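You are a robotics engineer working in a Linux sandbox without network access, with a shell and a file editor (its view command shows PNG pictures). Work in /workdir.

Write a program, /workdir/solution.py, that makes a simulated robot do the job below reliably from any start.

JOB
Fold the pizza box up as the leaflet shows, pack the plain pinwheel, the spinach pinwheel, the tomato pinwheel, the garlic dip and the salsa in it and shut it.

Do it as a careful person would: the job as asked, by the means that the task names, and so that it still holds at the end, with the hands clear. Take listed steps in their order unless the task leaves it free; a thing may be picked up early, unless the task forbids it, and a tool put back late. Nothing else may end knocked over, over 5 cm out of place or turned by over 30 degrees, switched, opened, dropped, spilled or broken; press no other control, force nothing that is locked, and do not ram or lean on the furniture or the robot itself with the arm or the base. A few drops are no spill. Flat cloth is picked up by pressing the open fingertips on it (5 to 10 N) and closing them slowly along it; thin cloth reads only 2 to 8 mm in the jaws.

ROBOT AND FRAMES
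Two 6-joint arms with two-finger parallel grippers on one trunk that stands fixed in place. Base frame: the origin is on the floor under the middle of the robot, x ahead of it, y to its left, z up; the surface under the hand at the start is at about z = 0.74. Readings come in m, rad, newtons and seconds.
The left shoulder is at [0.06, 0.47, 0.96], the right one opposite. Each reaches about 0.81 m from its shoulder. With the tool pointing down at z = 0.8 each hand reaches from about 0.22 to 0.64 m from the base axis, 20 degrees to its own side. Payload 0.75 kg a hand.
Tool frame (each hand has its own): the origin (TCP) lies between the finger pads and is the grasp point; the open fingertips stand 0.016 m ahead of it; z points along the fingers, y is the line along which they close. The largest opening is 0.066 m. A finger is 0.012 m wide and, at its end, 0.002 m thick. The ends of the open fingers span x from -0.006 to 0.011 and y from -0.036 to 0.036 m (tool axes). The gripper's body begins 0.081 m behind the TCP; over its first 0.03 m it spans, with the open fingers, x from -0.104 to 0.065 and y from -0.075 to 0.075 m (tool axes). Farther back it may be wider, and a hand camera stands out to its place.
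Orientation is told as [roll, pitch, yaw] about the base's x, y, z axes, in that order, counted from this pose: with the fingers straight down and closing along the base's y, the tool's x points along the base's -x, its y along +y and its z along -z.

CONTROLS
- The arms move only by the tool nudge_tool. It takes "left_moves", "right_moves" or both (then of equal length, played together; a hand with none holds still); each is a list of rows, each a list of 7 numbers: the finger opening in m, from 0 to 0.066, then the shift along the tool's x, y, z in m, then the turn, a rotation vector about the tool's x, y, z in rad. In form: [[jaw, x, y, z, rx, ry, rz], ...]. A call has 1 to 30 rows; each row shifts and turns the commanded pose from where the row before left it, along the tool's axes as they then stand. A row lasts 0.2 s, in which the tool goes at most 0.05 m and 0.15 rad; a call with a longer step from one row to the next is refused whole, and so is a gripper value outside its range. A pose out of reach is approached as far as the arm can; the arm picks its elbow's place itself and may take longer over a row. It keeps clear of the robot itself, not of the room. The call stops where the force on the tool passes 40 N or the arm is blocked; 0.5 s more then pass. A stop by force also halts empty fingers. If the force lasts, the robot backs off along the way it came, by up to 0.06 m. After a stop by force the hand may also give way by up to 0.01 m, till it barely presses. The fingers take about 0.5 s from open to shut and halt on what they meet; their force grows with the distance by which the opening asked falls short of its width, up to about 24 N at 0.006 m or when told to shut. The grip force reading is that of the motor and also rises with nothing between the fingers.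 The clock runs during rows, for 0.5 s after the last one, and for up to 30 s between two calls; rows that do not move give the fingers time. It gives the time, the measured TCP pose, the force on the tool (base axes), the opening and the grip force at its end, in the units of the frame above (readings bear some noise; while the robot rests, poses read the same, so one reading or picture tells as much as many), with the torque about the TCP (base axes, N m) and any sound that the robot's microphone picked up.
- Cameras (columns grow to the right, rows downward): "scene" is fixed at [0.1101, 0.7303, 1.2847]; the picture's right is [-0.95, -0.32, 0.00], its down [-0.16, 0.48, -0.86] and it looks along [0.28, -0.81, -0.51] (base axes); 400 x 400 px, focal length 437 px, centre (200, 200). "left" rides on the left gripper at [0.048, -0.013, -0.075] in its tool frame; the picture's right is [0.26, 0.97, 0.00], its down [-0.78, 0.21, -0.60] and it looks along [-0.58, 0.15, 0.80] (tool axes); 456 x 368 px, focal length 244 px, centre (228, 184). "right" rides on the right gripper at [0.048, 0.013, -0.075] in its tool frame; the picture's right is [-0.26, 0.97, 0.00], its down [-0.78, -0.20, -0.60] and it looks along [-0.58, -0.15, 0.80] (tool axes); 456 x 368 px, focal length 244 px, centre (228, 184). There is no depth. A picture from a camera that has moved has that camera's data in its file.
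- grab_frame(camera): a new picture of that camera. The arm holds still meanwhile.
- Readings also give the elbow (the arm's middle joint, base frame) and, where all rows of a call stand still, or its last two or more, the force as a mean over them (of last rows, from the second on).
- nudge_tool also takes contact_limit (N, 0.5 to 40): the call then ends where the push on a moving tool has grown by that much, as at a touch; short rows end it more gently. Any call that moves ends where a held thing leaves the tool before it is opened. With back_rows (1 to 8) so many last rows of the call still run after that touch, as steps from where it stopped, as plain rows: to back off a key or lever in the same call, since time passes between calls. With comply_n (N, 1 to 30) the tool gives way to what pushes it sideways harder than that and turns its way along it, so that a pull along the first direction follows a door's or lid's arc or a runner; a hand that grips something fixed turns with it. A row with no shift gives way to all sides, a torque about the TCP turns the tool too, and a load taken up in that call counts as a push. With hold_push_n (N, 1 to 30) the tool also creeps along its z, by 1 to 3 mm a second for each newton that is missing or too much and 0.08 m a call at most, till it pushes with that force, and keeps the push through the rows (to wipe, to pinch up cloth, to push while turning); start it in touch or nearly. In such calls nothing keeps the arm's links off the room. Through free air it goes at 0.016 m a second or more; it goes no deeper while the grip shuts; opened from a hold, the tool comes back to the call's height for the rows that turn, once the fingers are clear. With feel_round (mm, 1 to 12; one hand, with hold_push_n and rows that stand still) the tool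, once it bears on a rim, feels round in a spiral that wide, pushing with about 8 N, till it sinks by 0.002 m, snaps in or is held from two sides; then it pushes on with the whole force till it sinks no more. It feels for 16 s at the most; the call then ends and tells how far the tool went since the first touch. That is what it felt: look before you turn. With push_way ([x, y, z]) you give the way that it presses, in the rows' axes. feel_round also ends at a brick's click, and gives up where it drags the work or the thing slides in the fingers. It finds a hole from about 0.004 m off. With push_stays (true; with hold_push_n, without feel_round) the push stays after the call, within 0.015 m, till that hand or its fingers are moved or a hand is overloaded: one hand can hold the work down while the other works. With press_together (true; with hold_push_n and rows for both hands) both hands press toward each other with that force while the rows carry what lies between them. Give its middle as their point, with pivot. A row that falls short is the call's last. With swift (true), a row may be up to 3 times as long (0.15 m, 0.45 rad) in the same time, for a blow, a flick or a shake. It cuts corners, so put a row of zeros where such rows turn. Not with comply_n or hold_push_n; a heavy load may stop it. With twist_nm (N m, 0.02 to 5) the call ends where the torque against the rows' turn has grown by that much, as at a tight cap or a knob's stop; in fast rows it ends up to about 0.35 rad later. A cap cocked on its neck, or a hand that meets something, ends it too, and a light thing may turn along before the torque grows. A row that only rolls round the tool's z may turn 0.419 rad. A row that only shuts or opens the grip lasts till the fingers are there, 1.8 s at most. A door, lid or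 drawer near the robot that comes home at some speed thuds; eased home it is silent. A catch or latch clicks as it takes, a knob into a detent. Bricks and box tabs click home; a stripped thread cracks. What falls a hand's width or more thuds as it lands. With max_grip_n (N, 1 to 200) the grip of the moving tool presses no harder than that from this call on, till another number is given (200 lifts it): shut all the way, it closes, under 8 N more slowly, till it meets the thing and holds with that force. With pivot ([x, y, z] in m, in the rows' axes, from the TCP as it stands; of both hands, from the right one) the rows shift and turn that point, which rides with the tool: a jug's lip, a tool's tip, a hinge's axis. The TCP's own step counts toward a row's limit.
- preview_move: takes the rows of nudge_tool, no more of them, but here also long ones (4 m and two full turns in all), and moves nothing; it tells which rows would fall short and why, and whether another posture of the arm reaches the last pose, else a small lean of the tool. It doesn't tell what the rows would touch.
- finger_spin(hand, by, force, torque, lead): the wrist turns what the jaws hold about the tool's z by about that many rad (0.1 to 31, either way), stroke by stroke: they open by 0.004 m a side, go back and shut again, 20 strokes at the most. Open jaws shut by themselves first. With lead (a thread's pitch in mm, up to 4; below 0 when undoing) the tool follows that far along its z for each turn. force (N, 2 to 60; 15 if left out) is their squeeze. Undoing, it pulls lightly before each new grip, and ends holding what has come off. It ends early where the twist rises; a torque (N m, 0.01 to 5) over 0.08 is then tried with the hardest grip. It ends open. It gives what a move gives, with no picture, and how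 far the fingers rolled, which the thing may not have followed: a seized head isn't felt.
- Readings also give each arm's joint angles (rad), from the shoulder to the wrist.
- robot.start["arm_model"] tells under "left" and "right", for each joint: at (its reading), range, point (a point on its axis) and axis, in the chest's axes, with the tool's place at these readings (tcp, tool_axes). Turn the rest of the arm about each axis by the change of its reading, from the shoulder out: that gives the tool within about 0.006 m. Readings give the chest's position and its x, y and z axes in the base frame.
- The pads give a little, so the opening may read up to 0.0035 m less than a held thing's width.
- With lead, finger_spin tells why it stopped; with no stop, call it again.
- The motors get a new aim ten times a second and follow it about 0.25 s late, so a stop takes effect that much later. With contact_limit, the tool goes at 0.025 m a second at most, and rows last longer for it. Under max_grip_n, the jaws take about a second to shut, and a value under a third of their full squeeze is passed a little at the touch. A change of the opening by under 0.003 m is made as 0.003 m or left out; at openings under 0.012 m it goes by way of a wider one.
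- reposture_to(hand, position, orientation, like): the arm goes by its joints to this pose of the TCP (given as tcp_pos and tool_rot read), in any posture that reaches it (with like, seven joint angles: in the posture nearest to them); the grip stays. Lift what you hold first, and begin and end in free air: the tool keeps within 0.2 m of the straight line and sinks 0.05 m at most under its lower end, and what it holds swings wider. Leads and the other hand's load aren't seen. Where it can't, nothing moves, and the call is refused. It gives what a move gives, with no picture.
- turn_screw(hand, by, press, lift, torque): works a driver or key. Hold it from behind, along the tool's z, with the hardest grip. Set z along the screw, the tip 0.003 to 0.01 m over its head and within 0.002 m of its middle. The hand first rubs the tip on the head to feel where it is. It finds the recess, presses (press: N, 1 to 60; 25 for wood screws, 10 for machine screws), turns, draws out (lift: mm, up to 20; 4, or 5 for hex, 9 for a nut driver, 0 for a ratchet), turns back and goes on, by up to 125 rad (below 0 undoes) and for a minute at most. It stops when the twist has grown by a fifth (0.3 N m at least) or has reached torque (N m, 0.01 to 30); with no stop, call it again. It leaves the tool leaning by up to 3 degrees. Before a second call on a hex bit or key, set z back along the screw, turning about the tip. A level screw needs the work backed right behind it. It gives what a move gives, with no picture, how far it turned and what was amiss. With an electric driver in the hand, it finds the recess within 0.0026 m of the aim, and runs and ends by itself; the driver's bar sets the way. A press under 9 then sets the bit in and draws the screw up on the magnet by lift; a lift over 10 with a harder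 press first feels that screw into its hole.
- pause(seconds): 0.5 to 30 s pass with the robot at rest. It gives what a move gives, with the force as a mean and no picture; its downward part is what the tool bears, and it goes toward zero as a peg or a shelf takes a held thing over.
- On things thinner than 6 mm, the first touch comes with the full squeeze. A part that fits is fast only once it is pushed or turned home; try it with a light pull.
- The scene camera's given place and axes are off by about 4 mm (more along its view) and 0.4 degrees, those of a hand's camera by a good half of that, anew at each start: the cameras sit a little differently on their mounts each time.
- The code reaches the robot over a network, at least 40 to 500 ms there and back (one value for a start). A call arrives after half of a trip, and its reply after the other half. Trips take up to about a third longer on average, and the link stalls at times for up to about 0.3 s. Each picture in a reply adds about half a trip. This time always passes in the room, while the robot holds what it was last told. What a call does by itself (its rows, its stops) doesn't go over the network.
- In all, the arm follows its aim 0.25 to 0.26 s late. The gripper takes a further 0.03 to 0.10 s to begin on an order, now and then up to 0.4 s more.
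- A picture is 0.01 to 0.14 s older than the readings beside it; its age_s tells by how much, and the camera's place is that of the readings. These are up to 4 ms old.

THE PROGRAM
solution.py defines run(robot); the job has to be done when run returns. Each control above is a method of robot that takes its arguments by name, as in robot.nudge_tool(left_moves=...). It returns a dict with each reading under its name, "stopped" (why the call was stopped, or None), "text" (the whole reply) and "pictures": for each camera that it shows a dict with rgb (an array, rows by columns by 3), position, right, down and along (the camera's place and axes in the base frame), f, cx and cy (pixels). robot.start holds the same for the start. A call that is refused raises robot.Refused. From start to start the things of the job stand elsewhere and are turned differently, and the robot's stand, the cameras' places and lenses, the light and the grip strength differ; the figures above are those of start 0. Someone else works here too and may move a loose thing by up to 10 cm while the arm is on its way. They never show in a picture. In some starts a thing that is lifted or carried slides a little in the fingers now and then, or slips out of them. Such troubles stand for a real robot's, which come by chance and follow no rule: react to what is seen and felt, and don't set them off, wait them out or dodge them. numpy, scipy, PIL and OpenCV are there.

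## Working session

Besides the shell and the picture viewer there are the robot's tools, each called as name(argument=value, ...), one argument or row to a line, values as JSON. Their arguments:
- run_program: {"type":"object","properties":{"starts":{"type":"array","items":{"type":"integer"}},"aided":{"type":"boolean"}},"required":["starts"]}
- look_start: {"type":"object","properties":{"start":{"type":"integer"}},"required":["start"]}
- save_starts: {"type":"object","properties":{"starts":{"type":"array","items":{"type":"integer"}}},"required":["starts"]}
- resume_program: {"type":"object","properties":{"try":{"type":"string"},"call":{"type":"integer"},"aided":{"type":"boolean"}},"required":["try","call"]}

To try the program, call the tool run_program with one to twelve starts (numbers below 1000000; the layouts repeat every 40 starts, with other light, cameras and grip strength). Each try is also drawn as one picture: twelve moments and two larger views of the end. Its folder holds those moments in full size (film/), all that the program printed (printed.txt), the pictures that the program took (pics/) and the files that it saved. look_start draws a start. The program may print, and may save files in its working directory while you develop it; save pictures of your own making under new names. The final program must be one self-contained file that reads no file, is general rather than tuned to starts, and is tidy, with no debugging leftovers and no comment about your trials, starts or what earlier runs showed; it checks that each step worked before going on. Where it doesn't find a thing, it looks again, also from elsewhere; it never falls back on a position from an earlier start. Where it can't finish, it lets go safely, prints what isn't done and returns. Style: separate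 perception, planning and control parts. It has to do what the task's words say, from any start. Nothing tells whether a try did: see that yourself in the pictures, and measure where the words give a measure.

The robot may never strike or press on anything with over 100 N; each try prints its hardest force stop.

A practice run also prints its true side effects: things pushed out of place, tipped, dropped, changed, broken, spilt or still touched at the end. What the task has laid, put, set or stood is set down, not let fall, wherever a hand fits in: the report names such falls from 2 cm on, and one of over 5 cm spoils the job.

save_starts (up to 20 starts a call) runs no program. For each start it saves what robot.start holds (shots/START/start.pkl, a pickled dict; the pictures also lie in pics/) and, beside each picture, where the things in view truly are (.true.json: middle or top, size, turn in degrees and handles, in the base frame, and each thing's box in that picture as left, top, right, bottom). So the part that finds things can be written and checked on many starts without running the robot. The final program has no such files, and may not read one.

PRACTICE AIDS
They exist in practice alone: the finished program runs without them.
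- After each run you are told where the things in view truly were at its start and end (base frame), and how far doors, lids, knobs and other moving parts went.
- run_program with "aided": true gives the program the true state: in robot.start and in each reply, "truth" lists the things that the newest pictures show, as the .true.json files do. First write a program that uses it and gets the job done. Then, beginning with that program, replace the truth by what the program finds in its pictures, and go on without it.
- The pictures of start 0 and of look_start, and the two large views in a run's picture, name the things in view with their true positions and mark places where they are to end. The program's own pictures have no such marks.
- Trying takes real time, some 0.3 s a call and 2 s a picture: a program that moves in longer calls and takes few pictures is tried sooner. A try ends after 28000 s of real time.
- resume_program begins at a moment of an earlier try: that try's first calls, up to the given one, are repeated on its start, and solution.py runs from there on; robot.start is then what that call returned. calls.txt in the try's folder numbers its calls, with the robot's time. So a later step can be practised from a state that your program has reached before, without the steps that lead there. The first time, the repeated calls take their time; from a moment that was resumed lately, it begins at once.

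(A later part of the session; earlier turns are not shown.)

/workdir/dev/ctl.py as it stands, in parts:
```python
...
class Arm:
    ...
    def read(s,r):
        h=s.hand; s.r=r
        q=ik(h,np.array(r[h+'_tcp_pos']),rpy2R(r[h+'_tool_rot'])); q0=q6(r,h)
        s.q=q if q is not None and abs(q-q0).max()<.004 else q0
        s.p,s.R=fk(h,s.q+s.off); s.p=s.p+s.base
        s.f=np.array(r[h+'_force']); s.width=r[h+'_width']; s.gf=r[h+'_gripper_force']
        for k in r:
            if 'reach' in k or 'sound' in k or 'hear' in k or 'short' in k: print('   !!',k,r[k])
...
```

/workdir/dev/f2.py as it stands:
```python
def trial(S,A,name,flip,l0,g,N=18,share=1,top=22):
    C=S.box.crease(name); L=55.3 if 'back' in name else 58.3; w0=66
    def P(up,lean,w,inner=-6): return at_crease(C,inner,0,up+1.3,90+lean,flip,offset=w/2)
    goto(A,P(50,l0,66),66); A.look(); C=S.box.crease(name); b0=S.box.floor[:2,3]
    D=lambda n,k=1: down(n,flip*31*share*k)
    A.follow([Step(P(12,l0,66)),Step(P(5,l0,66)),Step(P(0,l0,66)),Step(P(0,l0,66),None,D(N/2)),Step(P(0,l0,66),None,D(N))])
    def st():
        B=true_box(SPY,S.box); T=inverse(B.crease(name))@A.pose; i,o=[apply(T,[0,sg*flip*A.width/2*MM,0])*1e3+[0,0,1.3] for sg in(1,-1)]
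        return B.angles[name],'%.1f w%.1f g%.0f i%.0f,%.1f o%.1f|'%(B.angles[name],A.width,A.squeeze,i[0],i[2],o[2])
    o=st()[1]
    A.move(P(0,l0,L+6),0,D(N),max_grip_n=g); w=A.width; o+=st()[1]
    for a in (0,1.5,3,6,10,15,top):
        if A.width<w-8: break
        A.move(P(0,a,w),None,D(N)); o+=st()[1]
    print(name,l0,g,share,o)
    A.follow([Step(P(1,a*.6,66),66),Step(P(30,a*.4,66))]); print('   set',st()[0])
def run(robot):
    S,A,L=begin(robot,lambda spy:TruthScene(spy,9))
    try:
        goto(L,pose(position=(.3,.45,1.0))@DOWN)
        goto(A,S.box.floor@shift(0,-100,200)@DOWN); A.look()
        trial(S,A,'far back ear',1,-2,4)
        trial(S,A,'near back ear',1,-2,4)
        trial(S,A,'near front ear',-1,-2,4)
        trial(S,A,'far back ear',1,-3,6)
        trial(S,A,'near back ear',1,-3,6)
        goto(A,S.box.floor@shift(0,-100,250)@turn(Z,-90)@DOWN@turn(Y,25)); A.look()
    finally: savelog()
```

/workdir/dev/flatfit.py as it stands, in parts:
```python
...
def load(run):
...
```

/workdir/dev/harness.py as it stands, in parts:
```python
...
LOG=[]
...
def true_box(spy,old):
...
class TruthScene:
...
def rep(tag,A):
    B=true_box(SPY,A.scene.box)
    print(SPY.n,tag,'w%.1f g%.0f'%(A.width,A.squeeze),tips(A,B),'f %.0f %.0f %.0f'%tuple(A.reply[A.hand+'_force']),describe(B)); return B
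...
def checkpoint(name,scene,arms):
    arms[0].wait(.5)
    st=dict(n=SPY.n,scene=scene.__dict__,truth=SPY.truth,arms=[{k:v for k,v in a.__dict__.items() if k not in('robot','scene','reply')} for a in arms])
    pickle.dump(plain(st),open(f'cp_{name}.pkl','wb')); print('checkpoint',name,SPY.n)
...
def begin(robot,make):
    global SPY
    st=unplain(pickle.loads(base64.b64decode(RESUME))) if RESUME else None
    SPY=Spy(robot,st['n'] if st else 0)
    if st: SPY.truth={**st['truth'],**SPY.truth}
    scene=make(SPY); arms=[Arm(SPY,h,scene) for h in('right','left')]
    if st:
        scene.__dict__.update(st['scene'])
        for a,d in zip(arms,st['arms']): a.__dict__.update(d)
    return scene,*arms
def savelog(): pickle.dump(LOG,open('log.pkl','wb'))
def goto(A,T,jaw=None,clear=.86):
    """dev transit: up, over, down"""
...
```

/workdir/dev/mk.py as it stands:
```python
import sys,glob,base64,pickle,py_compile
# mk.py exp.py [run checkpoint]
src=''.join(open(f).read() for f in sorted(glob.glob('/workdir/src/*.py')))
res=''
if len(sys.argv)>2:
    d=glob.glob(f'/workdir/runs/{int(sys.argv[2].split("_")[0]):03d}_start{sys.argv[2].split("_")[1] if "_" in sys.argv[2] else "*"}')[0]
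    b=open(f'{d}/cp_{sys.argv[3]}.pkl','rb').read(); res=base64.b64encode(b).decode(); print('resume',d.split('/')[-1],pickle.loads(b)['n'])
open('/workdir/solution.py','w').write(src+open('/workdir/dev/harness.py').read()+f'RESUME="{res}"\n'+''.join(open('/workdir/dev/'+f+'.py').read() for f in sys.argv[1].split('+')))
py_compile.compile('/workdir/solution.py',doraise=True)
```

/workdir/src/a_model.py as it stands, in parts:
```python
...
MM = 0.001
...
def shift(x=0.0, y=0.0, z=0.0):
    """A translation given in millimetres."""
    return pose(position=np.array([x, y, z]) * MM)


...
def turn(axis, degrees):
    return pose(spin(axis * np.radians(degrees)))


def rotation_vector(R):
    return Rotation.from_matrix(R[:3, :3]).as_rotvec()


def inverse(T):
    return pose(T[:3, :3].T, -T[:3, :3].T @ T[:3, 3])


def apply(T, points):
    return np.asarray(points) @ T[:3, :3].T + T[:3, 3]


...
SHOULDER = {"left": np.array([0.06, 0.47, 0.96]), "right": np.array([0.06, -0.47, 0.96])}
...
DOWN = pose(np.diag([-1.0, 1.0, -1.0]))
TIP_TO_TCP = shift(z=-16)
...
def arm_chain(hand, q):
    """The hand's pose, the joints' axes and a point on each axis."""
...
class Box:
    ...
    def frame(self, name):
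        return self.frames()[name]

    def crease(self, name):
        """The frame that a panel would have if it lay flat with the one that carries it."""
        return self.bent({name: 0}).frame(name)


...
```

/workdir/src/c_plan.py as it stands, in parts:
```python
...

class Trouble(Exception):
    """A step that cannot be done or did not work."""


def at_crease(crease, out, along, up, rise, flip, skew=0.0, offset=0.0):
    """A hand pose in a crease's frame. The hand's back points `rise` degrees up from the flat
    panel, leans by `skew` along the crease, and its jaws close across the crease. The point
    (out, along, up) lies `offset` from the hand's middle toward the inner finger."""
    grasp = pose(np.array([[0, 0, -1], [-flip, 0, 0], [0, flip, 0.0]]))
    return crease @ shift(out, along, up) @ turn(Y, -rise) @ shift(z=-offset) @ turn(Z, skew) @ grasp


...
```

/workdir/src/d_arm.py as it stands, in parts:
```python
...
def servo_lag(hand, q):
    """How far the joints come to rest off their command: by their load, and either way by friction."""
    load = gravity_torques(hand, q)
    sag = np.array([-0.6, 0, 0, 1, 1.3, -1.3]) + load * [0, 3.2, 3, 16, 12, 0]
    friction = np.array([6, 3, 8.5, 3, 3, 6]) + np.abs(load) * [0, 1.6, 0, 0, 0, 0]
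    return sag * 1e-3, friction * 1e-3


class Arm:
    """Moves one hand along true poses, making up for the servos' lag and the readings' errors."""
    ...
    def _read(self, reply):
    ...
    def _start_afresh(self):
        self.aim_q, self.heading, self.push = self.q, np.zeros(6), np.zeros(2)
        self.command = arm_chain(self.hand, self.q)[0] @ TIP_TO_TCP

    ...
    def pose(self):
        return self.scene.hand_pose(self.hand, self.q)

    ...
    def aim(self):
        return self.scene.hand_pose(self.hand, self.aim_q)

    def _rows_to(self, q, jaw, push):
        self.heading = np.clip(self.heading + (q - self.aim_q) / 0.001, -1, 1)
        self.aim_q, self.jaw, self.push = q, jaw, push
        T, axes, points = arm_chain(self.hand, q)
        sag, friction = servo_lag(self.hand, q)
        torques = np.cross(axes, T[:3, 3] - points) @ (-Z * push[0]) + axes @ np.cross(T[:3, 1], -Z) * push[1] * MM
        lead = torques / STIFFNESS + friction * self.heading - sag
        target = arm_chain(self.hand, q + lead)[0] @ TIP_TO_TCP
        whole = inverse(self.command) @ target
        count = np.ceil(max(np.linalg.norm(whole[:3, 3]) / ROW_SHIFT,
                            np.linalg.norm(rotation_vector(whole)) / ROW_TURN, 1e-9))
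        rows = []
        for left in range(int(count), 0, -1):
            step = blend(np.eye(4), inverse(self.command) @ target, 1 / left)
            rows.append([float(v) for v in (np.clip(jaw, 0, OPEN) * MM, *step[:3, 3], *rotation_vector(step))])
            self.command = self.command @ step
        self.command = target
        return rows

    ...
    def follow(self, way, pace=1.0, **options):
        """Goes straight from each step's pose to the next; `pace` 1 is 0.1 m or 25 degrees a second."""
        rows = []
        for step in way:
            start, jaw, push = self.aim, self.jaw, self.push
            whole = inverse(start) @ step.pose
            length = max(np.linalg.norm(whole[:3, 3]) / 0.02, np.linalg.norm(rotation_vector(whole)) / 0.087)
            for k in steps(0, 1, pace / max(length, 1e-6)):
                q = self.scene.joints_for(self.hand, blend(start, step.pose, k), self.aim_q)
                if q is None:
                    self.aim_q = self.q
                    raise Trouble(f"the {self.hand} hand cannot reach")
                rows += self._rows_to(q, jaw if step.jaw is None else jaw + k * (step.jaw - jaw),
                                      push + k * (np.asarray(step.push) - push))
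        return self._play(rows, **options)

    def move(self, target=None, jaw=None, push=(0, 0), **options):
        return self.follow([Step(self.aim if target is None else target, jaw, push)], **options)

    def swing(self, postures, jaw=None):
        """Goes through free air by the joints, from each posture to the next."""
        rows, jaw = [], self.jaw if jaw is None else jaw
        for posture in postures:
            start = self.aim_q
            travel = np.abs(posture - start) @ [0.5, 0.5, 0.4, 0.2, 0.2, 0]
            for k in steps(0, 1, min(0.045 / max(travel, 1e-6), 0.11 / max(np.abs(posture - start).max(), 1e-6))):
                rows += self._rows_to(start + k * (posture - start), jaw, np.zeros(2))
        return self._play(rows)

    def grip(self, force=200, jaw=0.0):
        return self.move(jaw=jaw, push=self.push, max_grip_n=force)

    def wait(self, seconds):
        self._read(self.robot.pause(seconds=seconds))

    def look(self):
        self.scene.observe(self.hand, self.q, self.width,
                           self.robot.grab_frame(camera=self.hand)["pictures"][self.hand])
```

View /workdir/tmp/m.png

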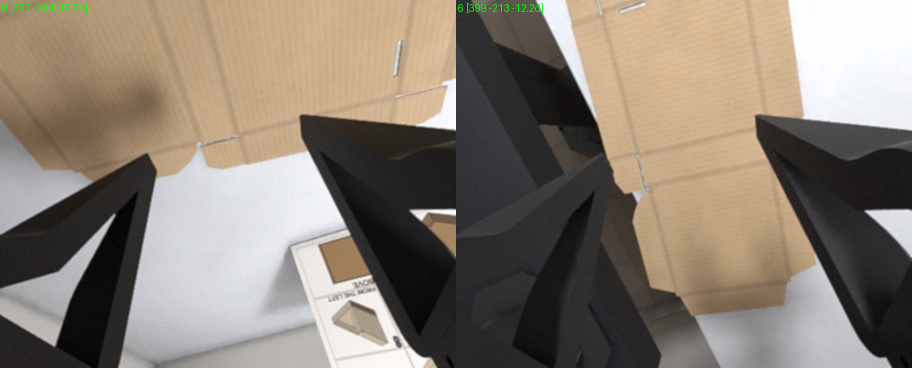

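```bash
cd /workdir; python3 - <<'E'
s=open('src/d_arm.py').read()
s=s.replace("self.q, np.zeros(6), np.zeros(2)","self.q, np.zeros(6), FREE")
s=s.replace("""        torques = np.cross(axes, T[:3, 3] - points) @ (-Z * push[0]) + axes @ np.cross(T[:3, 1], -Z) * push[1] * MM
""","""        torques = np.cross(axes, T[:3, 3] - points) @ push[0] + axes @ np.cross(T[:3, 1], push[1]) * MM
""")
s=s.replace("push=(0, 0), **options","push=FREE, **options").replace("jaw, np.zeros(2))","jaw, FREE)").replace("(np.asarray(step.push) - push)","(step.push - push)")
open('src/d_arm.py','w').write(s)
s=open('src/c_plan.py').read()
a=s.index('Step = '); b=s.index('class Trouble')
s=s[:a]+'''FREE = np.zeros((2, 3))
Step = namedtuple("Step", "pose jaw push", defaults=(None, FREE))


def pushing(force, at=0.0):
    """A force that the hand exerts, `at` millimetres from its middle along its closing line."""
    return np.array([force, np.multiply(force, at)])


def down(newtons, at=0.0):
    return pushing(-Z * newtons, at)


'''+s[b:]
open('src/c_plan.py','w').write(s)
E
cat >> dev/p.py <<'E'
def leaning(hand,p,lean,roll=0):
    d=p-SHOULDER[hand]
    return pose(position=p)@turn(Z,np.degrees(np.arctan2(d[1],d[0])))@turn(Y,-lean)@turn(Z,roll)@DOWN
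def hold(S,L,u,v,lean,N=22):
    T=leaning(L.hand,apply(S.box.floor,np.array([u,v,1.3])*MM),lean); goto(L,shift(z=60)@T,66); z=20
    while z>-50:
        L.move(shift(z=z)@T,pace=.7)
        if (L.pose[2,3]-L.aim[2,3])>.005: break
        z-=10
    T=L.aim; T[2,3]=L.pose[2,3]
    L.move(T,None,down(N/2)); L.move(T,None,down(N)); rep('hold',L)
E
cat > dev/f3.py <<'E'
def trial(S,A,name,flip,along,Lp,comp,lean,angles,N=4):
    C=S.box.crease(name)
    def P(r,a,up=0): return at_crease(C@turn(Y,-a),r,along,-1.3+up,90+lean-a,flip,offset=-33)
    goto(A,P(Lp+6,0,50),66); A.look(); C=S.box.crease(name)
    F=lambda a,c,n: pushing((C@turn(Y,-a))[:3,0]*-c-Z*n,-33*flip)
    A.follow([Step(P(Lp+6,0,10)),Step(P(Lp+6,0,3)),Step(P(Lp+6,0),None,F(0,0,N))])
    def st():
        B=true_box(SPY,S.box); T=inverse(B.frame(name))@A.pose; o=apply(T,[0,-flip*A.width/2*MM,0])*1e3+[0,0,1.3]
        return B.angles[name],'%.1f (%.1f %.0f %.1f)|'%(B.angles[name],*o)
    o=st()[1]
    A.follow([Step(P(Lp,0),None,F(0,1,N)),Step(P(Lp,0),None,F(0,comp/2,N)),Step(P(Lp,0),None,F(0,comp,N)),Step(P(Lp,0),None,F(0,comp,0))]); o+=st()[1]
    for a in angles:
        A.move(P(Lp,a),None,F(a,comp,0),pace=.3); o+=st()[1]
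        if st()[0]<.5 and a>6: break
    print(name,comp,lean,o)
    A.follow([Step(P(Lp,a)),Step(P(Lp+15,a)),Step(P(Lp+15,a,30))]); rep('set',A)
def run(robot):
    S,A,L=begin(robot,lambda spy:TruthScene(spy,9))
    try:
        goto(A,S.box.floor@shift(0,-130,200)@DOWN); A.look()
        hold(S,L,0,110,45,25)
        checkpoint('a',S,[A,L])
        trial(S,A,'far back ear',1,0,55.3,3,-6,(5,10,20,35))
        trial(S,A,'far side',1,-50,49,10,-6,(4,8,12,16,22,30))
        trial(S,A,'far wing',1,0,38.3,14,-6,(4,8,12,16,22,30))
    finally: savelog()
E
python3 dev/mk.py p+f3
```

```text
(no output)
```

run_program(
  starts=[9],
  aided=true,
)

```text
start 9: the program ran to its end; ended at 44 s after 28 calls; force stops 0; side effects: pizza box front is still touched; pizza box inner is still touched; picture: runs/030_start9/film.png
truly, at the start (base frame, m): pizza box middle [0.393, -0.234, 0.741], turned 164.0 degrees; plain pinwheel middle [0.582, 0.172, 0.754], turned -85.0 degrees; pizza box inside top [0.393, -0.235, 0.743], turned 164.0 degrees; spinach pinwheel middle [0.497, 0.165, 0.754], turned -15.0 degrees; tomato pinwheel middle [0.413, 0.157, 0.754], turned 55.0 degrees; garlic dip middle [0.549, 0.087, 0.754], turned 95.0 degrees; salsa middle [0.46, 0.079, 0.754], turned 95.0 degrees; black serving tray middle [0.501, 0.124, 0.746], turned 95.0 degrees; pizza box right front ear middle [0.311, -0.079, 0.741], turned to -0.0 degrees (shut 90.0, open 0.0); pizza box inner wall middle [0.442, -0.059, 0.741], turned to 0.0 degrees (shut 90.0, open 0.0); pizza box right side middle [0.277, -0.201, 0.741], turned to 0.0 degrees (shut 90.0, open 0.0); pizza box wall top middle [0.435, -0.085, 0.741], turned to -0.0 degrees (shut 90.0,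 open 0.0); pizza box front wall middle [0.427, -0.112, 0.741], turned to -0.0 degrees (shut 90.0, open 0.0); small orange t-shirt middle [0.472, 0.368, 0.772], its own corners (two of the hem, then the upper outer ends) [[0.551, 0.373, 0.741], [0.479, 0.365, 0.741], [0.423, 0.467, 0.741], [0.527, 0.291, 0.741]], the middle of its top edge [0.388, 0.391, 0.745], 20% lying open; pizza box right back ear middle [0.243, -0.323, 0.741], turned to 0.0 degrees (shut 90.0, open 0.0); pizza box back wall middle [0.36, -0.355, 0.741], turned to -0.0 degrees (shut 90.0, open 0.0)
truly, at the end (base frame, m): pizza box middle [0.352, -0.212, 0.742], turned 155.0 degrees; plain pinwheel middle [0.582, 0.172, 0.754], turned -85.0 degrees; spinach pinwheel middle [0.497, 0.165, 0.754], turned -15.0 degrees; tomato pinwheel middle [0.413, 0.157, 0.754], turned 55.0 degrees; garlic dip middle [0.549, 0.087, 0.754], turned 95.0 degrees; salsa middle [0.46, 0.079, 0.754], turned 95.0 degrees; pizza box front wall middle [0.406, -0.097, 0.741], turned to 0.0 degrees (shut 90.0, open 0.0); pizza box wall top middle [0.418, -0.072, 0.741], turned to -0.0 degrees (shut 90.0, open 0.0); pizza box inner wall middle [0.43, -0.048, 0.741], turned to 0.0 degrees (shut 90.0, open 0.0); pizza box left lid wing middle [0.345, -0.486, 0.742], turned to -0.0 degrees (shut 90.0, open 0.0); pizza box left front ear middle [0.516, -0.148, 0.742], turned to 0.1 degrees (shut 90.0, open 0.0); pizza box left back ear middle [0.407, -0.377, 0.742], turned to 0.0 degrees (shut 90.0, open 0.0); pizza box right front ear middle [0.297, -0.045, 0.742], turned to 0.2 degrees (shut 90.0, open 0.0); pizza box lid middle [0.246, -0.435, 0.742], turned to -0.0 degrees (shut 90.0, open 0.0); pizza box left side middle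 [0.461, -0.264, 0.742], turned to 0.0 degrees (shut 90.0, open 0.0); pizza box right side middle [0.242, -0.16, 0.742], turned to 0.0 degrees (shut 90.0, open 0.0)
truly, parts that move: pizza box right front ear turns from 90 (shut) to 0 (open) degrees: -0 at the start, -0 to 0.2 on the way, 0.2 at the end; pizza box inner wall turns from 90 (shut) to 0 (open) degrees: 0 at the start, 0 to 0 on the way, 0 at the end; pizza box right side turns from 90 (shut) to 0 (open) degrees: 0 at the start, 0 to 0 on the way, 0 at the end; pizza box wall top turns from 90 (shut) to 0 (open) degrees: -0 at the start, -0 to -0 on the way, -0 at the end; pizza box front wall turns from 90 (shut) to 0 (open) degrees: -0 at the start, -0 to -0 on the way, 0 at the end; pizza box right back ear turns from 90 (shut) to 0 (open) degrees: 0 at the start, 0 to 0 on the way, 0 at the end; pizza box back wall turns from 90 (shut) to 0 (open) degrees: -0 at the start, -0.1 to -0 on the way, 0 at the end; pizza box left back ear turns from 90 (shut) to 0 (open) degrees: 0 at the start, 0 to 0 on the way, 0 at the end
6 hold w66.0 g0 (-43 103 3.3) (2 151 3.0) f 1 -1 4 [393 -233 -15.5d] 
checkpoint a 7
far back ear 3 -6 -0.0 (55.6 1 2.6)|-0.0 (31.0 -4 4.4)|-0.0 (28.6 -1 12.3)|-0.0 (29.1 -2 17.5)|
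14 set w66.0 g0 (125 -158 45.9) (125 -93 54.4) f -1 -1 -6 [393 -233 -15.4d] 
far side 10 -6 0.0 (52.6 -44 1.9)|0.3 (47.5 -23 0.8)|-0.0 (41.4 -13 4.3)|-0.0 (40.6 -13 8.0)|
21 set w66.0 g0 (190 -40 43.2) (124 -45 50.5) f 3 0 -4 [364 -217 -19.5d] 
far wing 14 -6 0.0 (42.3 8 -1.0)|-0.0 (39.3 22 -1.2)|-0.0 (40.3 23 -1.2)|-0.0 (40.3 24 -0.5)|
28 set w66.0 g0 (177 -228 40.0) (112 -234 46.9) f 5 -1 -4 [352 -212 -25.2d]
```

```bash
cd /workdir; python3 - <<'E'
s=open('src/d_arm.py').read()
s=s.replace("self.q, np.zeros(6), FREE\n","self.q, np.zeros(6), FREE\n        self.trim = np.zeros(6)\n")
s=s.replace("friction * self.heading - sag\n","friction * self.heading - sag + self.trim\n")
s=s.replace('''        rows, jaw = [], self.jaw if jaw is None else jaw
''','''        rows, jaw = [], self.jaw if jaw is None else jaw
        self.trim = np.zeros(6)
''')
s=s.replace('''    def grip(self''','''    def settle(self, within=1.0):
        """In free air, coaxes the joints to their aims till the hand is that many millimetres off at most."""
        for _ in range(4):
            off = inverse(self.aim) @ self.pose
            if np.linalg.norm(off[:3, 3]) < within * MM and np.linalg.norm(rotation_vector(off)) < within * 0.008:
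                return
            short = self.aim_q - self.q
            behind = np.abs(short) > 0.0008
            self.trim += np.where(behind & (short * self.heading > 0.5 * np.abs(short)), 0.8 * short, 0)
            self.heading = np.where(behind, np.sign(short), self.heading)
            self._play(self._rows_to(self.aim_q, self.jaw, FREE))

    def grip(self''')
open('src/d_arm.py','w').write(s)
s=open('dev/harness.py').read()
s+='''
_play=Arm._play
def play(s,rows,**o):
    ok=_play(s,rows,**o); LOG.append(dict(kind='move',hand=s.hand,n=SPY.n,q=s.q,aim=s.aim_q,heading=s.heading,trim=s.trim.copy(),push=s.push,rows=len(rows),err=(s.pose-s.aim)[:3,3]*1e3,f=s.reply[s.hand+'_force'])); return ok
Arm._play=play
'''
open('dev/harness.py','w').write(s)
E
cat > dev/f4.py <<'E'
def run(robot):
    S,A,L=begin(robot,lambda spy:TruthScene(spy,9))
    try:
        for u,v,r,lean in((120,-120,0,0),(-120,-120,0,0),(120,0,90,0),(0,-300,0,-40),(-100,0,90,30),(100,-100,90,-40)):
            T=S.box.floor@shift(u,v,20)@turn(Z,r)@turn(X,lean)@DOWN
            goto(A,shift(z=50)@T,66); A.settle(); A.move(T); A.settle(.7)
        goto(A,S.box.floor@shift(0,-200,200)@DOWN)
        for u,v,lean in((0,110,45),(0,200,20),(100,300,25),(-30,60,55)):
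            T=leaning('left',apply(S.box.floor,np.array([u,v,50])*MM),lean); goto(L,shift(z=50)@T,66); L.settle(); L.move(T); L.settle(.7)
    finally: savelog()
E
python3 dev/mk.py p+f4; cat > dev/moves.py <<'E'
import sys,pickle,glob,numpy as np
np.set_printoptions(precision=1,suppress=True,linewidth=170,floatmode='fixed')
L=pickle.load(open(glob.glob(f'/workdir/runs/{int(sys.argv[1]):03d}_*')[0]+'/log.pkl','rb'))
a,b=(int(sys.argv[2]),int(sys.argv[3])) if len(sys.argv)>2 else (0,1e9)
for l in L:
    if l['kind']=='move' and a<=l['n']<=b: print(l['n'],l['hand'][0],l['rows'],' '.join('%.0f'%x for x in l['err']),'|',' '.join('%.0f%s'%(x,'-0+'[int(round(h))+1]) for x,h in zip((l['q']-l['aim'])*1e3,l['heading'])),'|',' '.join('%.0f'%x for x in l['trim']*1e3))
E
```

```text
(no output)
```

run_program(
  starts=[9],
  aided=true,
)

```text
start 9: the program ran to its end; ended at 123 s after 94 calls; force stops 0; side effects: none; picture: runs/031_start9/film.png
truly, at the start (base frame, m): pizza box middle [0.393, -0.234, 0.741], turned 164.0 degrees; plain pinwheel middle [0.582, 0.172, 0.754], turned -85.0 degrees; pizza box inside top [0.393, -0.235, 0.743], turned 164.0 degrees; spinach pinwheel middle [0.497, 0.165, 0.754], turned -15.0 degrees; tomato pinwheel middle [0.413, 0.157, 0.754], turned 55.0 degrees; garlic dip middle [0.549, 0.087, 0.754], turned 95.0 degrees; salsa middle [0.46, 0.079, 0.754], turned 95.0 degrees; black serving tray middle [0.501, 0.124, 0.746], turned 95.0 degrees; pizza box right front ear middle [0.311, -0.079, 0.741], turned to -0.0 degrees (shut 90.0, open 0.0); pizza box inner wall middle [0.442, -0.059, 0.741], turned to 0.0 degrees (shut 90.0, open 0.0); pizza box right side middle [0.277, -0.201, 0.741], turned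 to 0.0 degrees (shut 90.0, open 0.0); pizza box wall top middle [0.435, -0.085, 0.741], turned to -0.0 degrees (shut 90.0, open 0.0); pizza box front wall middle [0.427, -0.112, 0.741], turned to -0.0 degrees (shut 90.0, open 0.0); small orange t-shirt middle [0.472, 0.368, 0.772], its own corners (two of the hem, then the upper outer ends) [[0.551, 0.373, 0.741], [0.479, 0.365, 0.741], [0.423, 0.467, 0.741], [0.527, 0.291, 0.741]], the middle of its top edge [0.388, 0.391, 0.745], 20% lying open; pizza box right back ear middle [0.243, -0.323, 0.741], turned to 0.0 degrees (shut 90.0, open 0.0); pizza box back wall middle [0.36, -0.355, 0.741], turned to -0.0 degrees (shut 90.0, open 0.0)
truly, at the end (base frame, m): pizza box middle [0.394, -0.234, 0.742], turned 165.0 degrees; plain pinwheel middle [0.582, 0.172, 0.754], turned -85.0 degrees; spinach pinwheel middle [0.497, 0.165, 0.754], turned -15.0 degrees; tomato pinwheel middle [0.413, 0.157, 0.754], turned 55.0 degrees; garlic dip middle [0.549, 0.087, 0.754], turned 95.0 degrees; salsa middle [0.46, 0.079, 0.754], turned 95.0 degrees; pizza box front wall middle [0.428, -0.112, 0.742], turned to 0.0 degrees (shut 90.0, open 0.0); pizza box wall top middle [0.435, -0.086, 0.742], turned to 0.0 degrees (shut 90.0, open 0.0); pizza box inner wall middle [0.443, -0.059, 0.742], turned to 0.0 degrees (shut 90.0, open 0.0); pizza box right front ear middle [0.311, -0.079, 0.742], turned to 0.0 degrees (shut 90.0, open 0.0); pizza box right side middle [0.277, -0.202, 0.742], turned to 0.0 degrees (shut 90.0, open 0.0); pizza box left front ear middle [0.545, -0.144, 0.742], turned to 0.0 degrees (shut 90.0, open 0.0); pizza box left side middle [0.511, -0.266, 0.742], turned to 0.0 degrees (shut 90.0, open 0.0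); pizza box back wall middle [0.36, -0.356, 0.742], turned to 0.0 degrees (shut 90.0, open 0.0); pizza box lid middle [0.328, -0.472, 0.741], turned to -0.0 degrees (shut 90.0, open 0.0); pizza box left lid wing middle [0.435, -0.505, 0.742], turned to 0.0 degrees (shut 90.0, open 0.0)
truly, parts that move: pizza box right front ear turns from 90 (shut) to 0 (open) degrees: -0 at the start, -0 to -0 on the way, 0 at the end; pizza box inner wall turns from 90 (shut) to 0 (open) degrees: 0 at the start, 0 to 0 on the way, 0 at the end; pizza box right side turns from 90 (shut) to 0 (open) degrees: 0 at the start, 0 to 0 on the way, 0 at the end; pizza box wall top turns from 90 (shut) to 0 (open) degrees: -0 at the start, -0 to -0 on the way, 0 at the end; pizza box front wall turns from 90 (shut) to 0 (open) degrees: -0 at the start, -0 to -0 on the way, 0 at the end; pizza box right back ear turns from 90 (shut) to 0 (open) degrees: 0 at the start, 0 to 0 on the way, 0 at the end; pizza box back wall turns from 90 (shut) to 0 (open) degrees: -0 at the start, -0 to -0 on the way, 0 at the end; pizza box left back ear turns from 90 (shut) to 0 (open) degrees: 0 at the start, 0 to 0 on the way, 0 at the end
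```

```bash
cd /workdir; python3 dev/moves.py 31 | awk 'NR<=36 || $2=="l"' | head -64
```

```text
1 r 20 2 4 6 | 0- -11+ -5+ 17- 1- -11- | 0 0 0 0 0 0
2 r 1 0 1 1 | -0- -5+ 4+ 7- -7- -7+ | 0 9 4 -14 -1 0
3 r 1 0 -0 -1 | -0- 5+ -6- -0- 8+ 0+ | 0 13 4 -20 -1 6
4 r 3 0 -0 -2 | -0- 4+ -0+ -2- -5- 4+ | 0 13 4 -20 -1 6
5 r 1 -1 1 -2 | 0- 4- 1+ 6+ 0+ -9- | 0 13 4 -20 -1 6
6 r 1 -0 1 -0 | 0- -0- 2- 5- -3+ -8+ | 0 9 4 -20 -1 6
7 r 1 2 1 2 | 0- -0- -8- 3- 4+ -7+ | 0 9 2 -23 1 12
8 r 1 3 -0 2 | 0- -1- -6+ -6- -0- 11+ | 0 9 2 -26 1 18
9 r 27 4 4 3 | -3+ -7+ -7+ 9- -8- -15+ | 0 0 0 0 0 0
10 r 1 1 2 1 | 3+ -4+ 0+ 1- -4+ 5+ | 3 6 6 -7 0 12
11 r 1 -0 1 0 | 3- -3+ 1+ 0- -2+ 7- | 3 9 6 -8 3 12
12 r 3 1 1 2 | -2- -6+ -4+ 6- 10- -14- | 3 9 6 -8 3 12
13 r 1 -0 0 0 | -2+ -1+ 1+ 8- -2- -16+ | 3 13 9 -13 -5 12
14 r 1 -1 -0 -0 | 3+ 1+ 2+ -3- -1+ 12+ | 4 13 9 -19 -5 24
15 r 1 -0 1 0 | 5- -1- 0- -1+ -2+ 10- | 4 13 9 -19 -4 24
16 r 1 0 0 0 | 0- -1- 0- -1+ -2+ 6- | 0 13 9 -18 -2 17
18 r 32 2 2 8 | -3- -18+ 5+ 14+ -10- -3- | 0 0 0 0 0 0
19 r 1 -1 3 -0 | -0+ 4+ -6- 15- 4+ -4+ | 0 14 0 0 0 0
20 r 1 1 1 -0 | 1+ 3- -5+ 2- -2- -3+ | 0 14 0 -12 0 3
21 r 1 1 1 1 | 2+ -3- 1+ -3- -4+ 2+ | 0 12 4 -13 0 6
22 r 1 -0 0 0 | 2- 1+ -3- -3+ 5+ 2- | 0 12 4 -13 3 6
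23 r 3 -0 0 2 | -2- -4+ 1+ 7+ 2- -5- | 0 12 4 -13 3 6
24 r 1 -1 -0 -2 | 1+ 4+ -1- -2- 1- 2+ | 0 15 4 -13 2 6
25 r 1 -0 1 -0 | 1+ -1- 3+ 1+ -5- 3- | 0 15 4 -13 1 6
26 r 1 -0 0 -0 | -0- 2+ -3- 2- 3+ -10- | 0 15 4 -13 1 4
27 r 1 1 -0 -1 | 0- 2- -2+ -3- -1- -0+ | 0 15 4 -15 1 4
28 r 25 2 3 1 | -1- -7+ -7+ 15- -6- -9+ | 0 0 0 0 0 0
29 r 1 1 3 -1 | 5+ 2+ -2+ 4- -7+ 4+ | 0 5 5 -12 0 7
30 r 1 -0 1 -1 | 4- 2- 1+ -2- -1+ -2- | 0 5 7 -15 6 7
31 r 1 1 1 0 | 1- -1- -3- 2+ -1+ 2+ | -3 4 7 -15 6 7
32 r 1 0 -1 -0 | -0- 1+ 1+ -3- -1+ 3- | -4 4 7 -15 6 7
33 r 3 -0 0 1 | -1- -8+ 3- 4- -3- -6+ | -4 4 7 -15 6 7
34 r 1 0 1 1 | 6+ 2+ -4- -1- 11+ 1+ | -4 11 4 -19 6 12
35 r 1 0 1 1 | 6- -3- 2+ -4+ 3- 2- | -4 11 4 -19 6 12
36 r 1 0 1 1 | 4- -2+ 0- -1+ 3- -1- | -9 11 4 -15 4 10
37 r 1 0 1 1 | 3- -0+ -2- 2+ 5- -0+ | -12 12 4 -14 1 10
55 l 18 2 -4 15 | 1+ -12+ -13+ -2+ -2- 6- | 0 0 0 0 0 0
56 l 1 -0 -0 2 | -0+ -3+ 0+ 7+ 2+ -14- | 0 10 11 2 0 -5
57 l 1 -1 1 -3 | 1+ 1+ 3+ -0- 5- -10+ | 0 13 11 2 0 -5
58 l 1 1 -1 1 | 0+ 2+ -7- -8- 3- 11+ | 0 13 11 2 -4 3
59 l 1 1 -1 5 | 1+ -5- -0+ -5+ -7- 6- | 0 13 11 2 -7 3
60 l 3 -0 -0 -1 | 1+ 4+ -60 -6+ 8- 3- | 0 13 11 2 -7 3
61 l 1 2 -3 5 | -1- -2- -3+ 12+ -12- -6- | 0 13 11 7 -13 1
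62 l 1 2 -1 4 | -2+ -1+ -5+ 0- -5+ 5+ | 0 13 13 7 -13 1
63 l 1 0 1 -1 | -1+ -1+ 4+ 3- -3+ -8- | 2 14 17 7 -9 1
64 l 1 -1 0 -2 | 2+ 1+ 3- -0- -0+ 5+ | 2 14 17 4 -7 1
65 l 12 6 -2 14 | -4- -9+ -21+ -6- 4- 4+ | 0 0 0 0 0 0
66 l 1 1 1 1 | -4+ -6+ 10+ 5+ -9- -5- | 0 7 17 0 -4 0
67 l 1 -2 -1 -0 | 5+ 2+ -5- -4- 8+ -0+ | 3 12 17 0 -4 0
68 l 1 -1 -0 -0 | 1- -2- 5+ -1+ -3- 2+ | 3 12 17 0 -4 0
69 l 1 -0 1 -0 | -0- -3+ 6- -2+ -1+ -0- | 2 12 17 0 -4 0
70 l 3 -0 1 1 | -1- -3+ 2+ 0+ 4- -1- | 2 12 17 0 -4 0
71 l 1 -0 -2 0 | 1+ 2+ -3- 2+ -3- -1- | 2 14 17 0 -7 0
72 l 1 -1 -1 -0 | 2- 3- -5+ 3- 6+ -2- | 2 14 17 0 -7 0
73 l 1 -0 1 -1 | 0- -2- 8+ -2- -6- -1+ | 1 12 21 -2 -7 0
74 l 1 1 0 -0 | 0- 2+ -4- -5+ 4+ 9+ | 1 12 21 -2 -7 1
75 l 11 5 -1 13 | -4- -6+ -22+ 3+ 4- 7+ | 0 0 0 0 0 0
76 l 1 1 -1 3 | 0+ 1+ -11+ 3- 4- 2- | 0 5 18 0 -3 0
77 l 1 -1 -1 1 | 2+ 3- -11+ -1- 10- -3- | 0 5 26 -2 -6 -2
78 l 1 -0 -1 1 | 2- -5- 8+ -3- -7- 3+ | 0 2 35 -2 -14 -2
79 l 1 1 -1 -0 | 1- 11+ -19- -0+ 9+ 0- | -2 2 35 -2 -14 -2
80 l 3 0 1 -1 | -2- 0+ 2+ 6+ -2- -3- | -2 2 35 -2 -14 -2
81 l 1 1 0 -1 | -2+ 1+ 3- 4- -5+ -1+ | -2 2 35 -2 -14 -2
82 l 1 1 -1 5 | 0+ -9- 4- -1- -2+ 2+ | 0 2 33 -6 -10 -1
```

```bash
cd /workdir; python3 - <<'E'
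s=open('src/d_arm.py').read()
s=s.replace('''    def settle(self''','''    def anchor(self):
        """In free air, gives the robot an absolute command, from which the rows can then be counted."""
        self._start_afresh()
        self.command = arm_chain(self.hand, self.q - servo_lag(self.hand, self.q)[0])[0] @ TIP_TO_TCP
        self._read(self.robot.reposture_to(
            hand=self.hand, position=self.command[:3, 3].tolist(),
            orientation=Rotation.from_matrix((self.command @ DOWN)[:3, :3]).as_euler("xyz").tolist()))

    def settle(self''')
open('src/d_arm.py','w').write(s)
s=open('dev/harness.py').read()
s=s.replace("    return scene,*arms","    else:\n        for a in arms: a.anchor()\n    return scene,*arms")
open('dev/harness.py','w').write(s)
s=open('dev/f4.py').read()
s=s.replace("A.settle(); A.move(T); A.settle(.7)","A.wait(.5); A._play([]); A.move(T); A.wait(.5); A._play([])").replace("L.settle(); L.move(T); L.settle(.7)","L.move(T); L.wait(.5); L._play([])")
open('dev/f4.py','w').write(s)
E
python3 dev/mk.py p+f4
```

```text
(no output)
```

run_program(
  starts=[9],
  aided=true,
)

```text
start 9: the program ran to its end; ended at 86 s after 40 calls; force stops 0; side effects: none; picture: runs/032_start9/film.png
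truly, at the start (base frame, m): pizza box middle [0.393, -0.234, 0.741], turned 164.0 degrees; plain pinwheel middle [0.582, 0.172, 0.754], turned -85.0 degrees; pizza box inside top [0.393, -0.235, 0.743], turned 164.0 degrees; spinach pinwheel middle [0.497, 0.165, 0.754], turned -15.0 degrees; tomato pinwheel middle [0.413, 0.157, 0.754], turned 55.0 degrees; garlic dip middle [0.549, 0.087, 0.754], turned 95.0 degrees; salsa middle [0.46, 0.079, 0.754], turned 95.0 degrees; black serving tray middle [0.501, 0.124, 0.746], turned 95.0 degrees; pizza box right front ear middle [0.311, -0.079, 0.741], turned to -0.0 degrees (shut 90.0, open 0.0); pizza box inner wall middle [0.442, -0.059, 0.741], turned to 0.0 degrees (shut 90.0, open 0.0); pizza box right side middle [0.277, -0.201, 0.741], turned to 0.0 degrees (shut 90.0, open 0.0); pizza box wall top middle [0.435, -0.085, 0.741], turned to -0.0 degrees (shut 90.0, open 0.0); pizza box front wall middle [0.427, -0.112, 0.741], turned to -0.0 degrees (shut 90.0, open 0.0); small orange t-shirt middle [0.472, 0.368, 0.772], its own corners (two of the hem, then the upper outer ends) [[0.551, 0.373, 0.741], [0.479, 0.365, 0.741], [0.423, 0.467, 0.741], [0.527, 0.291, 0.741]], the middle of its top edge [0.388, 0.391, 0.745], 20% lying open; pizza box right back ear middle [0.243, -0.323, 0.741], turned to 0.0 degrees (shut 90.0, open 0.0); pizza box back wall middle [0.36, -0.355, 0.741], turned to -0.0 degrees (shut 90.0, open 0.0)
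truly, at the end (base frame, m): pizza box middle [0.396, -0.234, 0.741], turned 165.0 degrees; plain pinwheel middle [0.582, 0.172, 0.754], turned -85.0 degrees; spinach pinwheel middle [0.497, 0.165, 0.754], turned -15.0 degrees; tomato pinwheel middle [0.413, 0.157, 0.754], turned 55.0 degrees; garlic dip middle [0.585, 0.105, 0.754], turned 95.0 degrees; salsa middle [0.46, 0.079, 0.754], turned 95.0 degrees; pizza box front wall middle [0.429, -0.112, 0.742], turned to 0.0 degrees (shut 90.0, open 0.0); pizza box wall top middle [0.436, -0.085, 0.742], turned to 0.0 degrees (shut 90.0, open 0.0); pizza box right front ear middle [0.312, -0.079, 0.742], turned to 0.0 degrees (shut 90.0, open 0.0); pizza box inner wall middle [0.443, -0.058, 0.742], turned to 0.0 degrees (shut 90.0, open 0.0); pizza box right side middle [0.279, -0.202, 0.742], turned to 0.0 degrees (shut 90.0, open 0.0); pizza box left front ear middle [0.546, -0.142, 0.742], turned to 0.0 degrees (shut 90.0, open 0.0); pizza box left side middle [0.513, -0.265, 0.742], turned to 0.0 degrees (shut 90.0, open 0.0); pizza box back wall middle [0.363, -0.355, 0.741], turned to -0.0 degrees (shut 90.0, open 0.0); pizza box lid middle [0.331, -0.472, 0.741], turned to -0.0 degrees (shut 90.0, open 0.0); pizza box left lid wing middle [0.437, -0.505, 0.742], turned to 0.0 degrees (shut 90.0, open 0.0)
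truly, parts that move: pizza box right front ear turns from 90 (shut) to 0 (open) degrees: -0 at the start, -0 to -0 on the way, 0 at the end; pizza box inner wall turns from 90 (shut) to 0 (open) degrees: 0 at the start, 0 to 0 on the way, 0 at the end; pizza box right side turns from 90 (shut) to 0 (open) degrees: 0 at the start, 0 to 0 on the way, 0 at the end; pizza box wall top turns from 90 (shut) to 0 (open) degrees: -0 at the start, -0 to -0 on the way, 0 at the end; pizza box front wall turns from 90 (shut) to 0 (open) degrees: -0 at the start, -0 to -0 on the way, 0 at the end; pizza box right back ear turns from 90 (shut) to 0 (open) degrees: 0 at the start, 0 to 0 on the way, 0 at the end; pizza box back wall turns from 90 (shut) to 0 (open) degrees: -0 at the start, -0 to -0 on the way, -0 at the end; pizza box left back ear turns from 90 (shut) to 0 (open) degrees: 0 at the start, 0 to 0 on the way, 0 at the end
```

```bash
cd /workdir; python3 dev/moves.py 32 | cut -d'|' -f1,2
```

```text
3 r 20 -1 -1 1 | -0- -8+ 10+ -5- -7- 5- 
4 r 0 -1 -1 -0 | -0- -6+ 12+ -6- -11- 5- 
5 r 3 -1 -1 1 | -1- -6+ 10+ -5- -9- 4- 
6 r 0 -1 -1 0 | -1- -6+ 11+ -5- -11- 4- 
7 r 27 0 -0 -0 | 2+ 2+ -0+ -8- -0- 6+ 
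8 r 0 -0 -1 -1 | 3+ 2+ 1+ -8- -2- 7+ 
9 r 3 -2 0 -1 | 7+ 1+ 2+ -1- 0- 11+ 
10 r 0 -2 0 -2 | 7+ 5+ 2+ -1- -4- 11+ 
12 r 32 -0 -3 -0 | -2- -6+ 13+ -7- -10- -2- 
13 r 0 -1 -3 -2 | -2- -3+ 12+ -6- -10- -2- 
14 r 3 1 -2 0 | -3- -1+ 0+ -7- -1- -1- 
15 r 0 1 -2 -0 | -3- 0+ 0+ -7- -2- -1- 
16 r 25 1 -1 -0 | -6- -1+ -0+ -1- -4- -4+ 
17 r 0 1 -1 -1 | -6- 0+ -0+ -1- -5- -3+ 
18 r 3 1 -1 1 | -4- -2+ -3- 1- 4- -6+ 
19 r 0 1 -1 1 | -5- -1+ -4- 1- 3- -6+ 
20 r 24 -0 -0 1 | 1+ 0+ -3+ -3+ 6- 3- 
21 r 0 -0 0 -0 | 1+ 2+ -3+ -2+ 4- 4- 
22 r 3 -1 -1 -1 | 0+ 1+ 2+ -2+ 0- -3- 
23 r 0 -1 -1 -1 | 0+ 2+ 3+ -2+ -1- -4- 
24 r 27 0 -0 -1 | -4- 1+ 2+ -8- -8- 6+ 
25 r 0 0 -0 -2 | -5- 3+ 3+ -15- -10- 11+ 
26 r 3 0 -2 3 | -5- -11+ 3- 7- -2+ -10+ 
27 r 0 1 -1 3 | -5- -9+ 3- -6- -3+ -3+ 
28 r 25 0 0 0 | 1- -1- 0- -0+ -1+ 3+ 
29 l 18 -2 -1 -1 | 3+ -2+ 11+ 2+ -12- -1- 
30 l 3 -3 1 -4 | 4+ 1+ 40 -5+ 8- 4- 
31 l 0 -3 1 -4 | 4+ 3+ 30 -2+ 7- 0- 
32 l 11 1 1 0 | -2- -5+ 9+ -2- -6- 5+ 
33 l 3 1 2 -1 | -3- -3+ 9+ -20 -8- 60 
34 l 0 1 2 -1 | -3- -1+ 6+ -20 -5- 50 
35 l 11 2 4 1 | -5- -8+ 12+ -50 -4- 7+ 
36 l 3 3 3 0 | -6- 2+ -5+ -50 2- 70 
37 l 0 3 3 0 | -6- 2+ -4+ -60 2- 80 
38 l 21 -3 -2 0 | 6+ -1+ 6+ -15+ -13- 11- 
39 l 3 -1 -2 1 | 5+ 3+ -9- -149+ 5- 145- 
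40 l 0 -0 -2 1 | 4+ 3+ -7- -133+ -1- 131- 
```

```bash
cd /workdir; python3 - <<'E'
s=open('dev/f2.py').read()
s=s.replace("""    A.follow([Step(P(12,l0,66)),Step(P(5,l0,66)),Step(P(0,l0,66))""","""    A.move(P(8,l0,66)); A.settle(1.2)
    A.follow([Step(P(4,l0,66)),Step(P(0,l0,66))""").replace("inner=-6","inner=-7")
s=s[:s.index("        trial(S,A,'far back ear',1,-2,4)")]+"""        trial(S,A,'far back ear',1,-1.8,5,22,.3)
        trial(S,A,'near back ear',1,-1.8,5,22,.3)
        trial(S,A,'near front ear',-1,-1.8,5,22,.3)
        trial(S,A,'far front ear',-1,-1.8,5,22,.3)
    finally: savelog()
"""
s=s.replace("for a in (0,1.5,3,6,10,15,top)","for a in (0,2,5,10,15,top)")
open('dev/f2.py','w').write(s)
s=open('dev/p.py').read()
a=s.index("def hold(")
s=s[:a]+'''def hold(S,L,u,v,lean,N=22):
    T=leaning(L.hand,apply(S.box.floor,np.array([u,v,1.3])*MM),lean); goto(L,shift(z=60)@T,66)
    L.move(shift(z=15)@T); L.move(shift(z=-15)@T,pace=.3)
    T=L.aim; T[2,3]=L.pose[2,3]
    L.move(T,None,down(N*.7)); L.move(T,None,down(N)); rep('hold',L)
'''
open('dev/p.py','w').write(s)
E
python3 dev/mk.py p+f2
```

```text
(no output)
```

run_program(
  starts=[9],
  aided=true,
)

```text
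start 9: the program crashed; ended at 61 s after 43 calls; force stops 0; side effects: none; picture: runs/033_start9/film.png
truly, at the start (base frame, m): pizza box middle [0.393, -0.234, 0.741], turned 164.0 degrees; plain pinwheel middle [0.582, 0.172, 0.754], turned -85.0 degrees; pizza box inside top [0.393, -0.235, 0.743], turned 164.0 degrees; spinach pinwheel middle [0.497, 0.165, 0.754], turned -15.0 degrees; tomato pinwheel middle [0.413, 0.157, 0.754], turned 55.0 degrees; garlic dip middle [0.549, 0.087, 0.754], turned 95.0 degrees; salsa middle [0.46, 0.079, 0.754], turned 95.0 degrees; black serving tray middle [0.501, 0.124, 0.746], turned 95.0 degrees; pizza box right front ear middle [0.311, -0.079, 0.741], turned to -0.0 degrees (shut 90.0, open 0.0); pizza box inner wall middle [0.442, -0.059, 0.741], turned to 0.0 degrees (shut 90.0, open 0.0); pizza box right side middle [0.277, -0.201, 0.741], turned to 0.0 degrees (shut 90.0, open 0.0); pizza box wall top middle [0.435, -0.085, 0.741], turned to -0.0 degrees (shut 90.0, open 0.0); pizza box front wall middle [0.427, -0.112, 0.741], turned to -0.0 degrees (shut 90.0, open 0.0); small orange t-shirt middle [0.472, 0.368, 0.772], its own corners (two of the hem, then the upper outer ends) [[0.551, 0.373, 0.741], [0.479, 0.365, 0.741], [0.423, 0.467, 0.741], [0.527, 0.291, 0.741]], the middle of its top edge [0.388, 0.391, 0.745], 20% lying open; pizza box right back ear middle [0.243, -0.323, 0.741], turned to 0.0 degrees (shut 90.0, open 0.0); pizza box back wall middle [0.36, -0.355, 0.741], turned to -0.0 degrees (shut 90.0, open 0.0)
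truly, at the end (base frame, m): pizza box middle [0.4, -0.23, 0.742], turned 163.0 degrees; plain pinwheel middle [0.582, 0.172, 0.754], turned -85.0 degrees; spinach pinwheel middle [0.497, 0.165, 0.754], turned -15.0 degrees; tomato pinwheel middle [0.413, 0.157, 0.754], turned 55.0 degrees; garlic dip middle [0.549, 0.087, 0.754], turned 95.0 degrees; salsa middle [0.46, 0.079, 0.754], turned 95.0 degrees; pizza box right front ear middle [0.321, -0.073, 0.745], turned to 6.1 degrees (shut 90.0, open 0.0); pizza box front wall middle [0.437, -0.11, 0.742], turned to 0.0 degrees (shut 90.0, open 0.0); pizza box wall top middle [0.445, -0.083, 0.742], turned to 0.0 degrees (shut 90.0, open 0.0); pizza box inner wall middle [0.453, -0.057, 0.742], turned to 0.0 degrees (shut 90.0, open 0.0); pizza box right side middle [0.284, -0.195, 0.742], turned to -0.0 degrees (shut 90.0, open 0.0); pizza box left front ear middle [0.553, -0.144, 0.742], turned to 0.0 degrees (shut 90.0, open 0.0); pizza box right back ear middle [0.248, -0.316, 0.742], turned to 0.4 degrees (shut 90.0, open 0.0); black serving tray middle [0.501, 0.124, 0.746], turned 95.0 degrees; pizza box left side middle [0.516, -0.266, 0.742], turned to 0.0 degrees (shut 90.0, open 0.0); pizza box back wall middle [0.364, -0.351, 0.742], turned to -0.0 degrees (shut 90.0, open 0.0)
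truly, parts that move: pizza box right front ear turns from 90 (shut) to 0 (open) degrees: -0 at the start, -0 to 24.2 on the way, 6.1 at the end; pizza box inner wall turns from 90 (shut) to 0 (open) degrees: 0 at the start, 0 to 0 on the way, 0 at the end; pizza box right side turns from 90 (shut) to 0 (open) degrees: 0 at the start, -0.1 to 0 on the way, -0 at the end; pizza box wall top turns from 90 (shut) to 0 (open) degrees: -0 at the start, -0 to -0 on the way, 0 at the end; pizza box front wall turns from 90 (shut) to 0 (open) degrees: -0 at the start, -0 to -0 on the way, 0 at the end; pizza box right back ear turns from 90 (shut) to 0 (open) degrees: 0 at the start, 0 to 7.5 on the way, 0.4 at the end; pizza box back wall turns from 90 (shut) to 0 (open) degrees: -0 at the start, -0.1 to -0 on the way, -0 at the end; pizza box left front ear turns from 90 (shut) to 0 (open) degrees: -0 at the start, -0 to -0 on the way, 0 at the end
far back ear -1.8 5 0.3 0.2 w66.0 g0 i-6,2.6 o0.6|0.6 w64.3 g4 i-6,2.7 o0.9|2.6 w64.0 g4 i-6,2.6 o2.8|4.6 w64.0 g4 i-6,2.8 o4.8|7.8 w64.0 g4 i-7,2.8 o7.9|12.7 w63.5 g7 i-6,2.8 o12.6|17.1 w63.3 g6 i-6,3.0 o16.7|23.7 w62.8 g4 i-6,2.9 o22.7|
   set 5.6
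near back ear -1.8 5 0.3 0.0 w66.0 g0 i-6,-0.5 o-2.1|0.4 w64.3 g5 i-5,-0.8 o-2.0|2.2 w64.0 g4 i-5,-0.4 o-0.0|4.5 w64.0 g4 i-5,-0.4 o2.2|7.5 w64.0 g4 i-5,-0.2 o5.3|0.0 w50.3 g1 i-5,-0.3 o7.9|
   set 0.4
near front ear -1.8 5 0.3 0.1 w66.0 g0 i-6,1.0 o-0.7|0.5 w64.0 g7 i-6,0.8 o-0.5|2.0 w64.0 g7 i-6,1.0 o1.4|4.5 w64.0 g6 i-6,1.0 o3.9|7.2 w63.8 g6 i-7,0.9 o6.5|12.3 w63.5 g6 i-7,1.1 o11.8|17.0 w63.3 g4 i-7,1.2 o16.5|24.2 w63.0 g4 i-7,1.1 o23.4|
   set 6.1
Traceback (most recent call last):
  File "solution.py", line 575, in run
    trial(S,A,'far front ear',-1,-1.8,5,22,.3)
    ~~~~~^^^^^^^^^^^^^^^^^^^^^^^^^^^^^^^^^^^^^
  File "solution.py", line 553, in trial
    goto(A,P(50,l0,66),66); A.look(); C=S.box.crease(name); b0=S.box.floor[:2,3]
    ~~~~^^^^^^^^^^^^^^^^^^
  File "solution.py", line 493, in goto
    q=A.scene.joints_for(A.hand,T); assert q is not None,'unreachable'
                                           ^^^^^^^^^^^^^
AssertionError: unreachable
```

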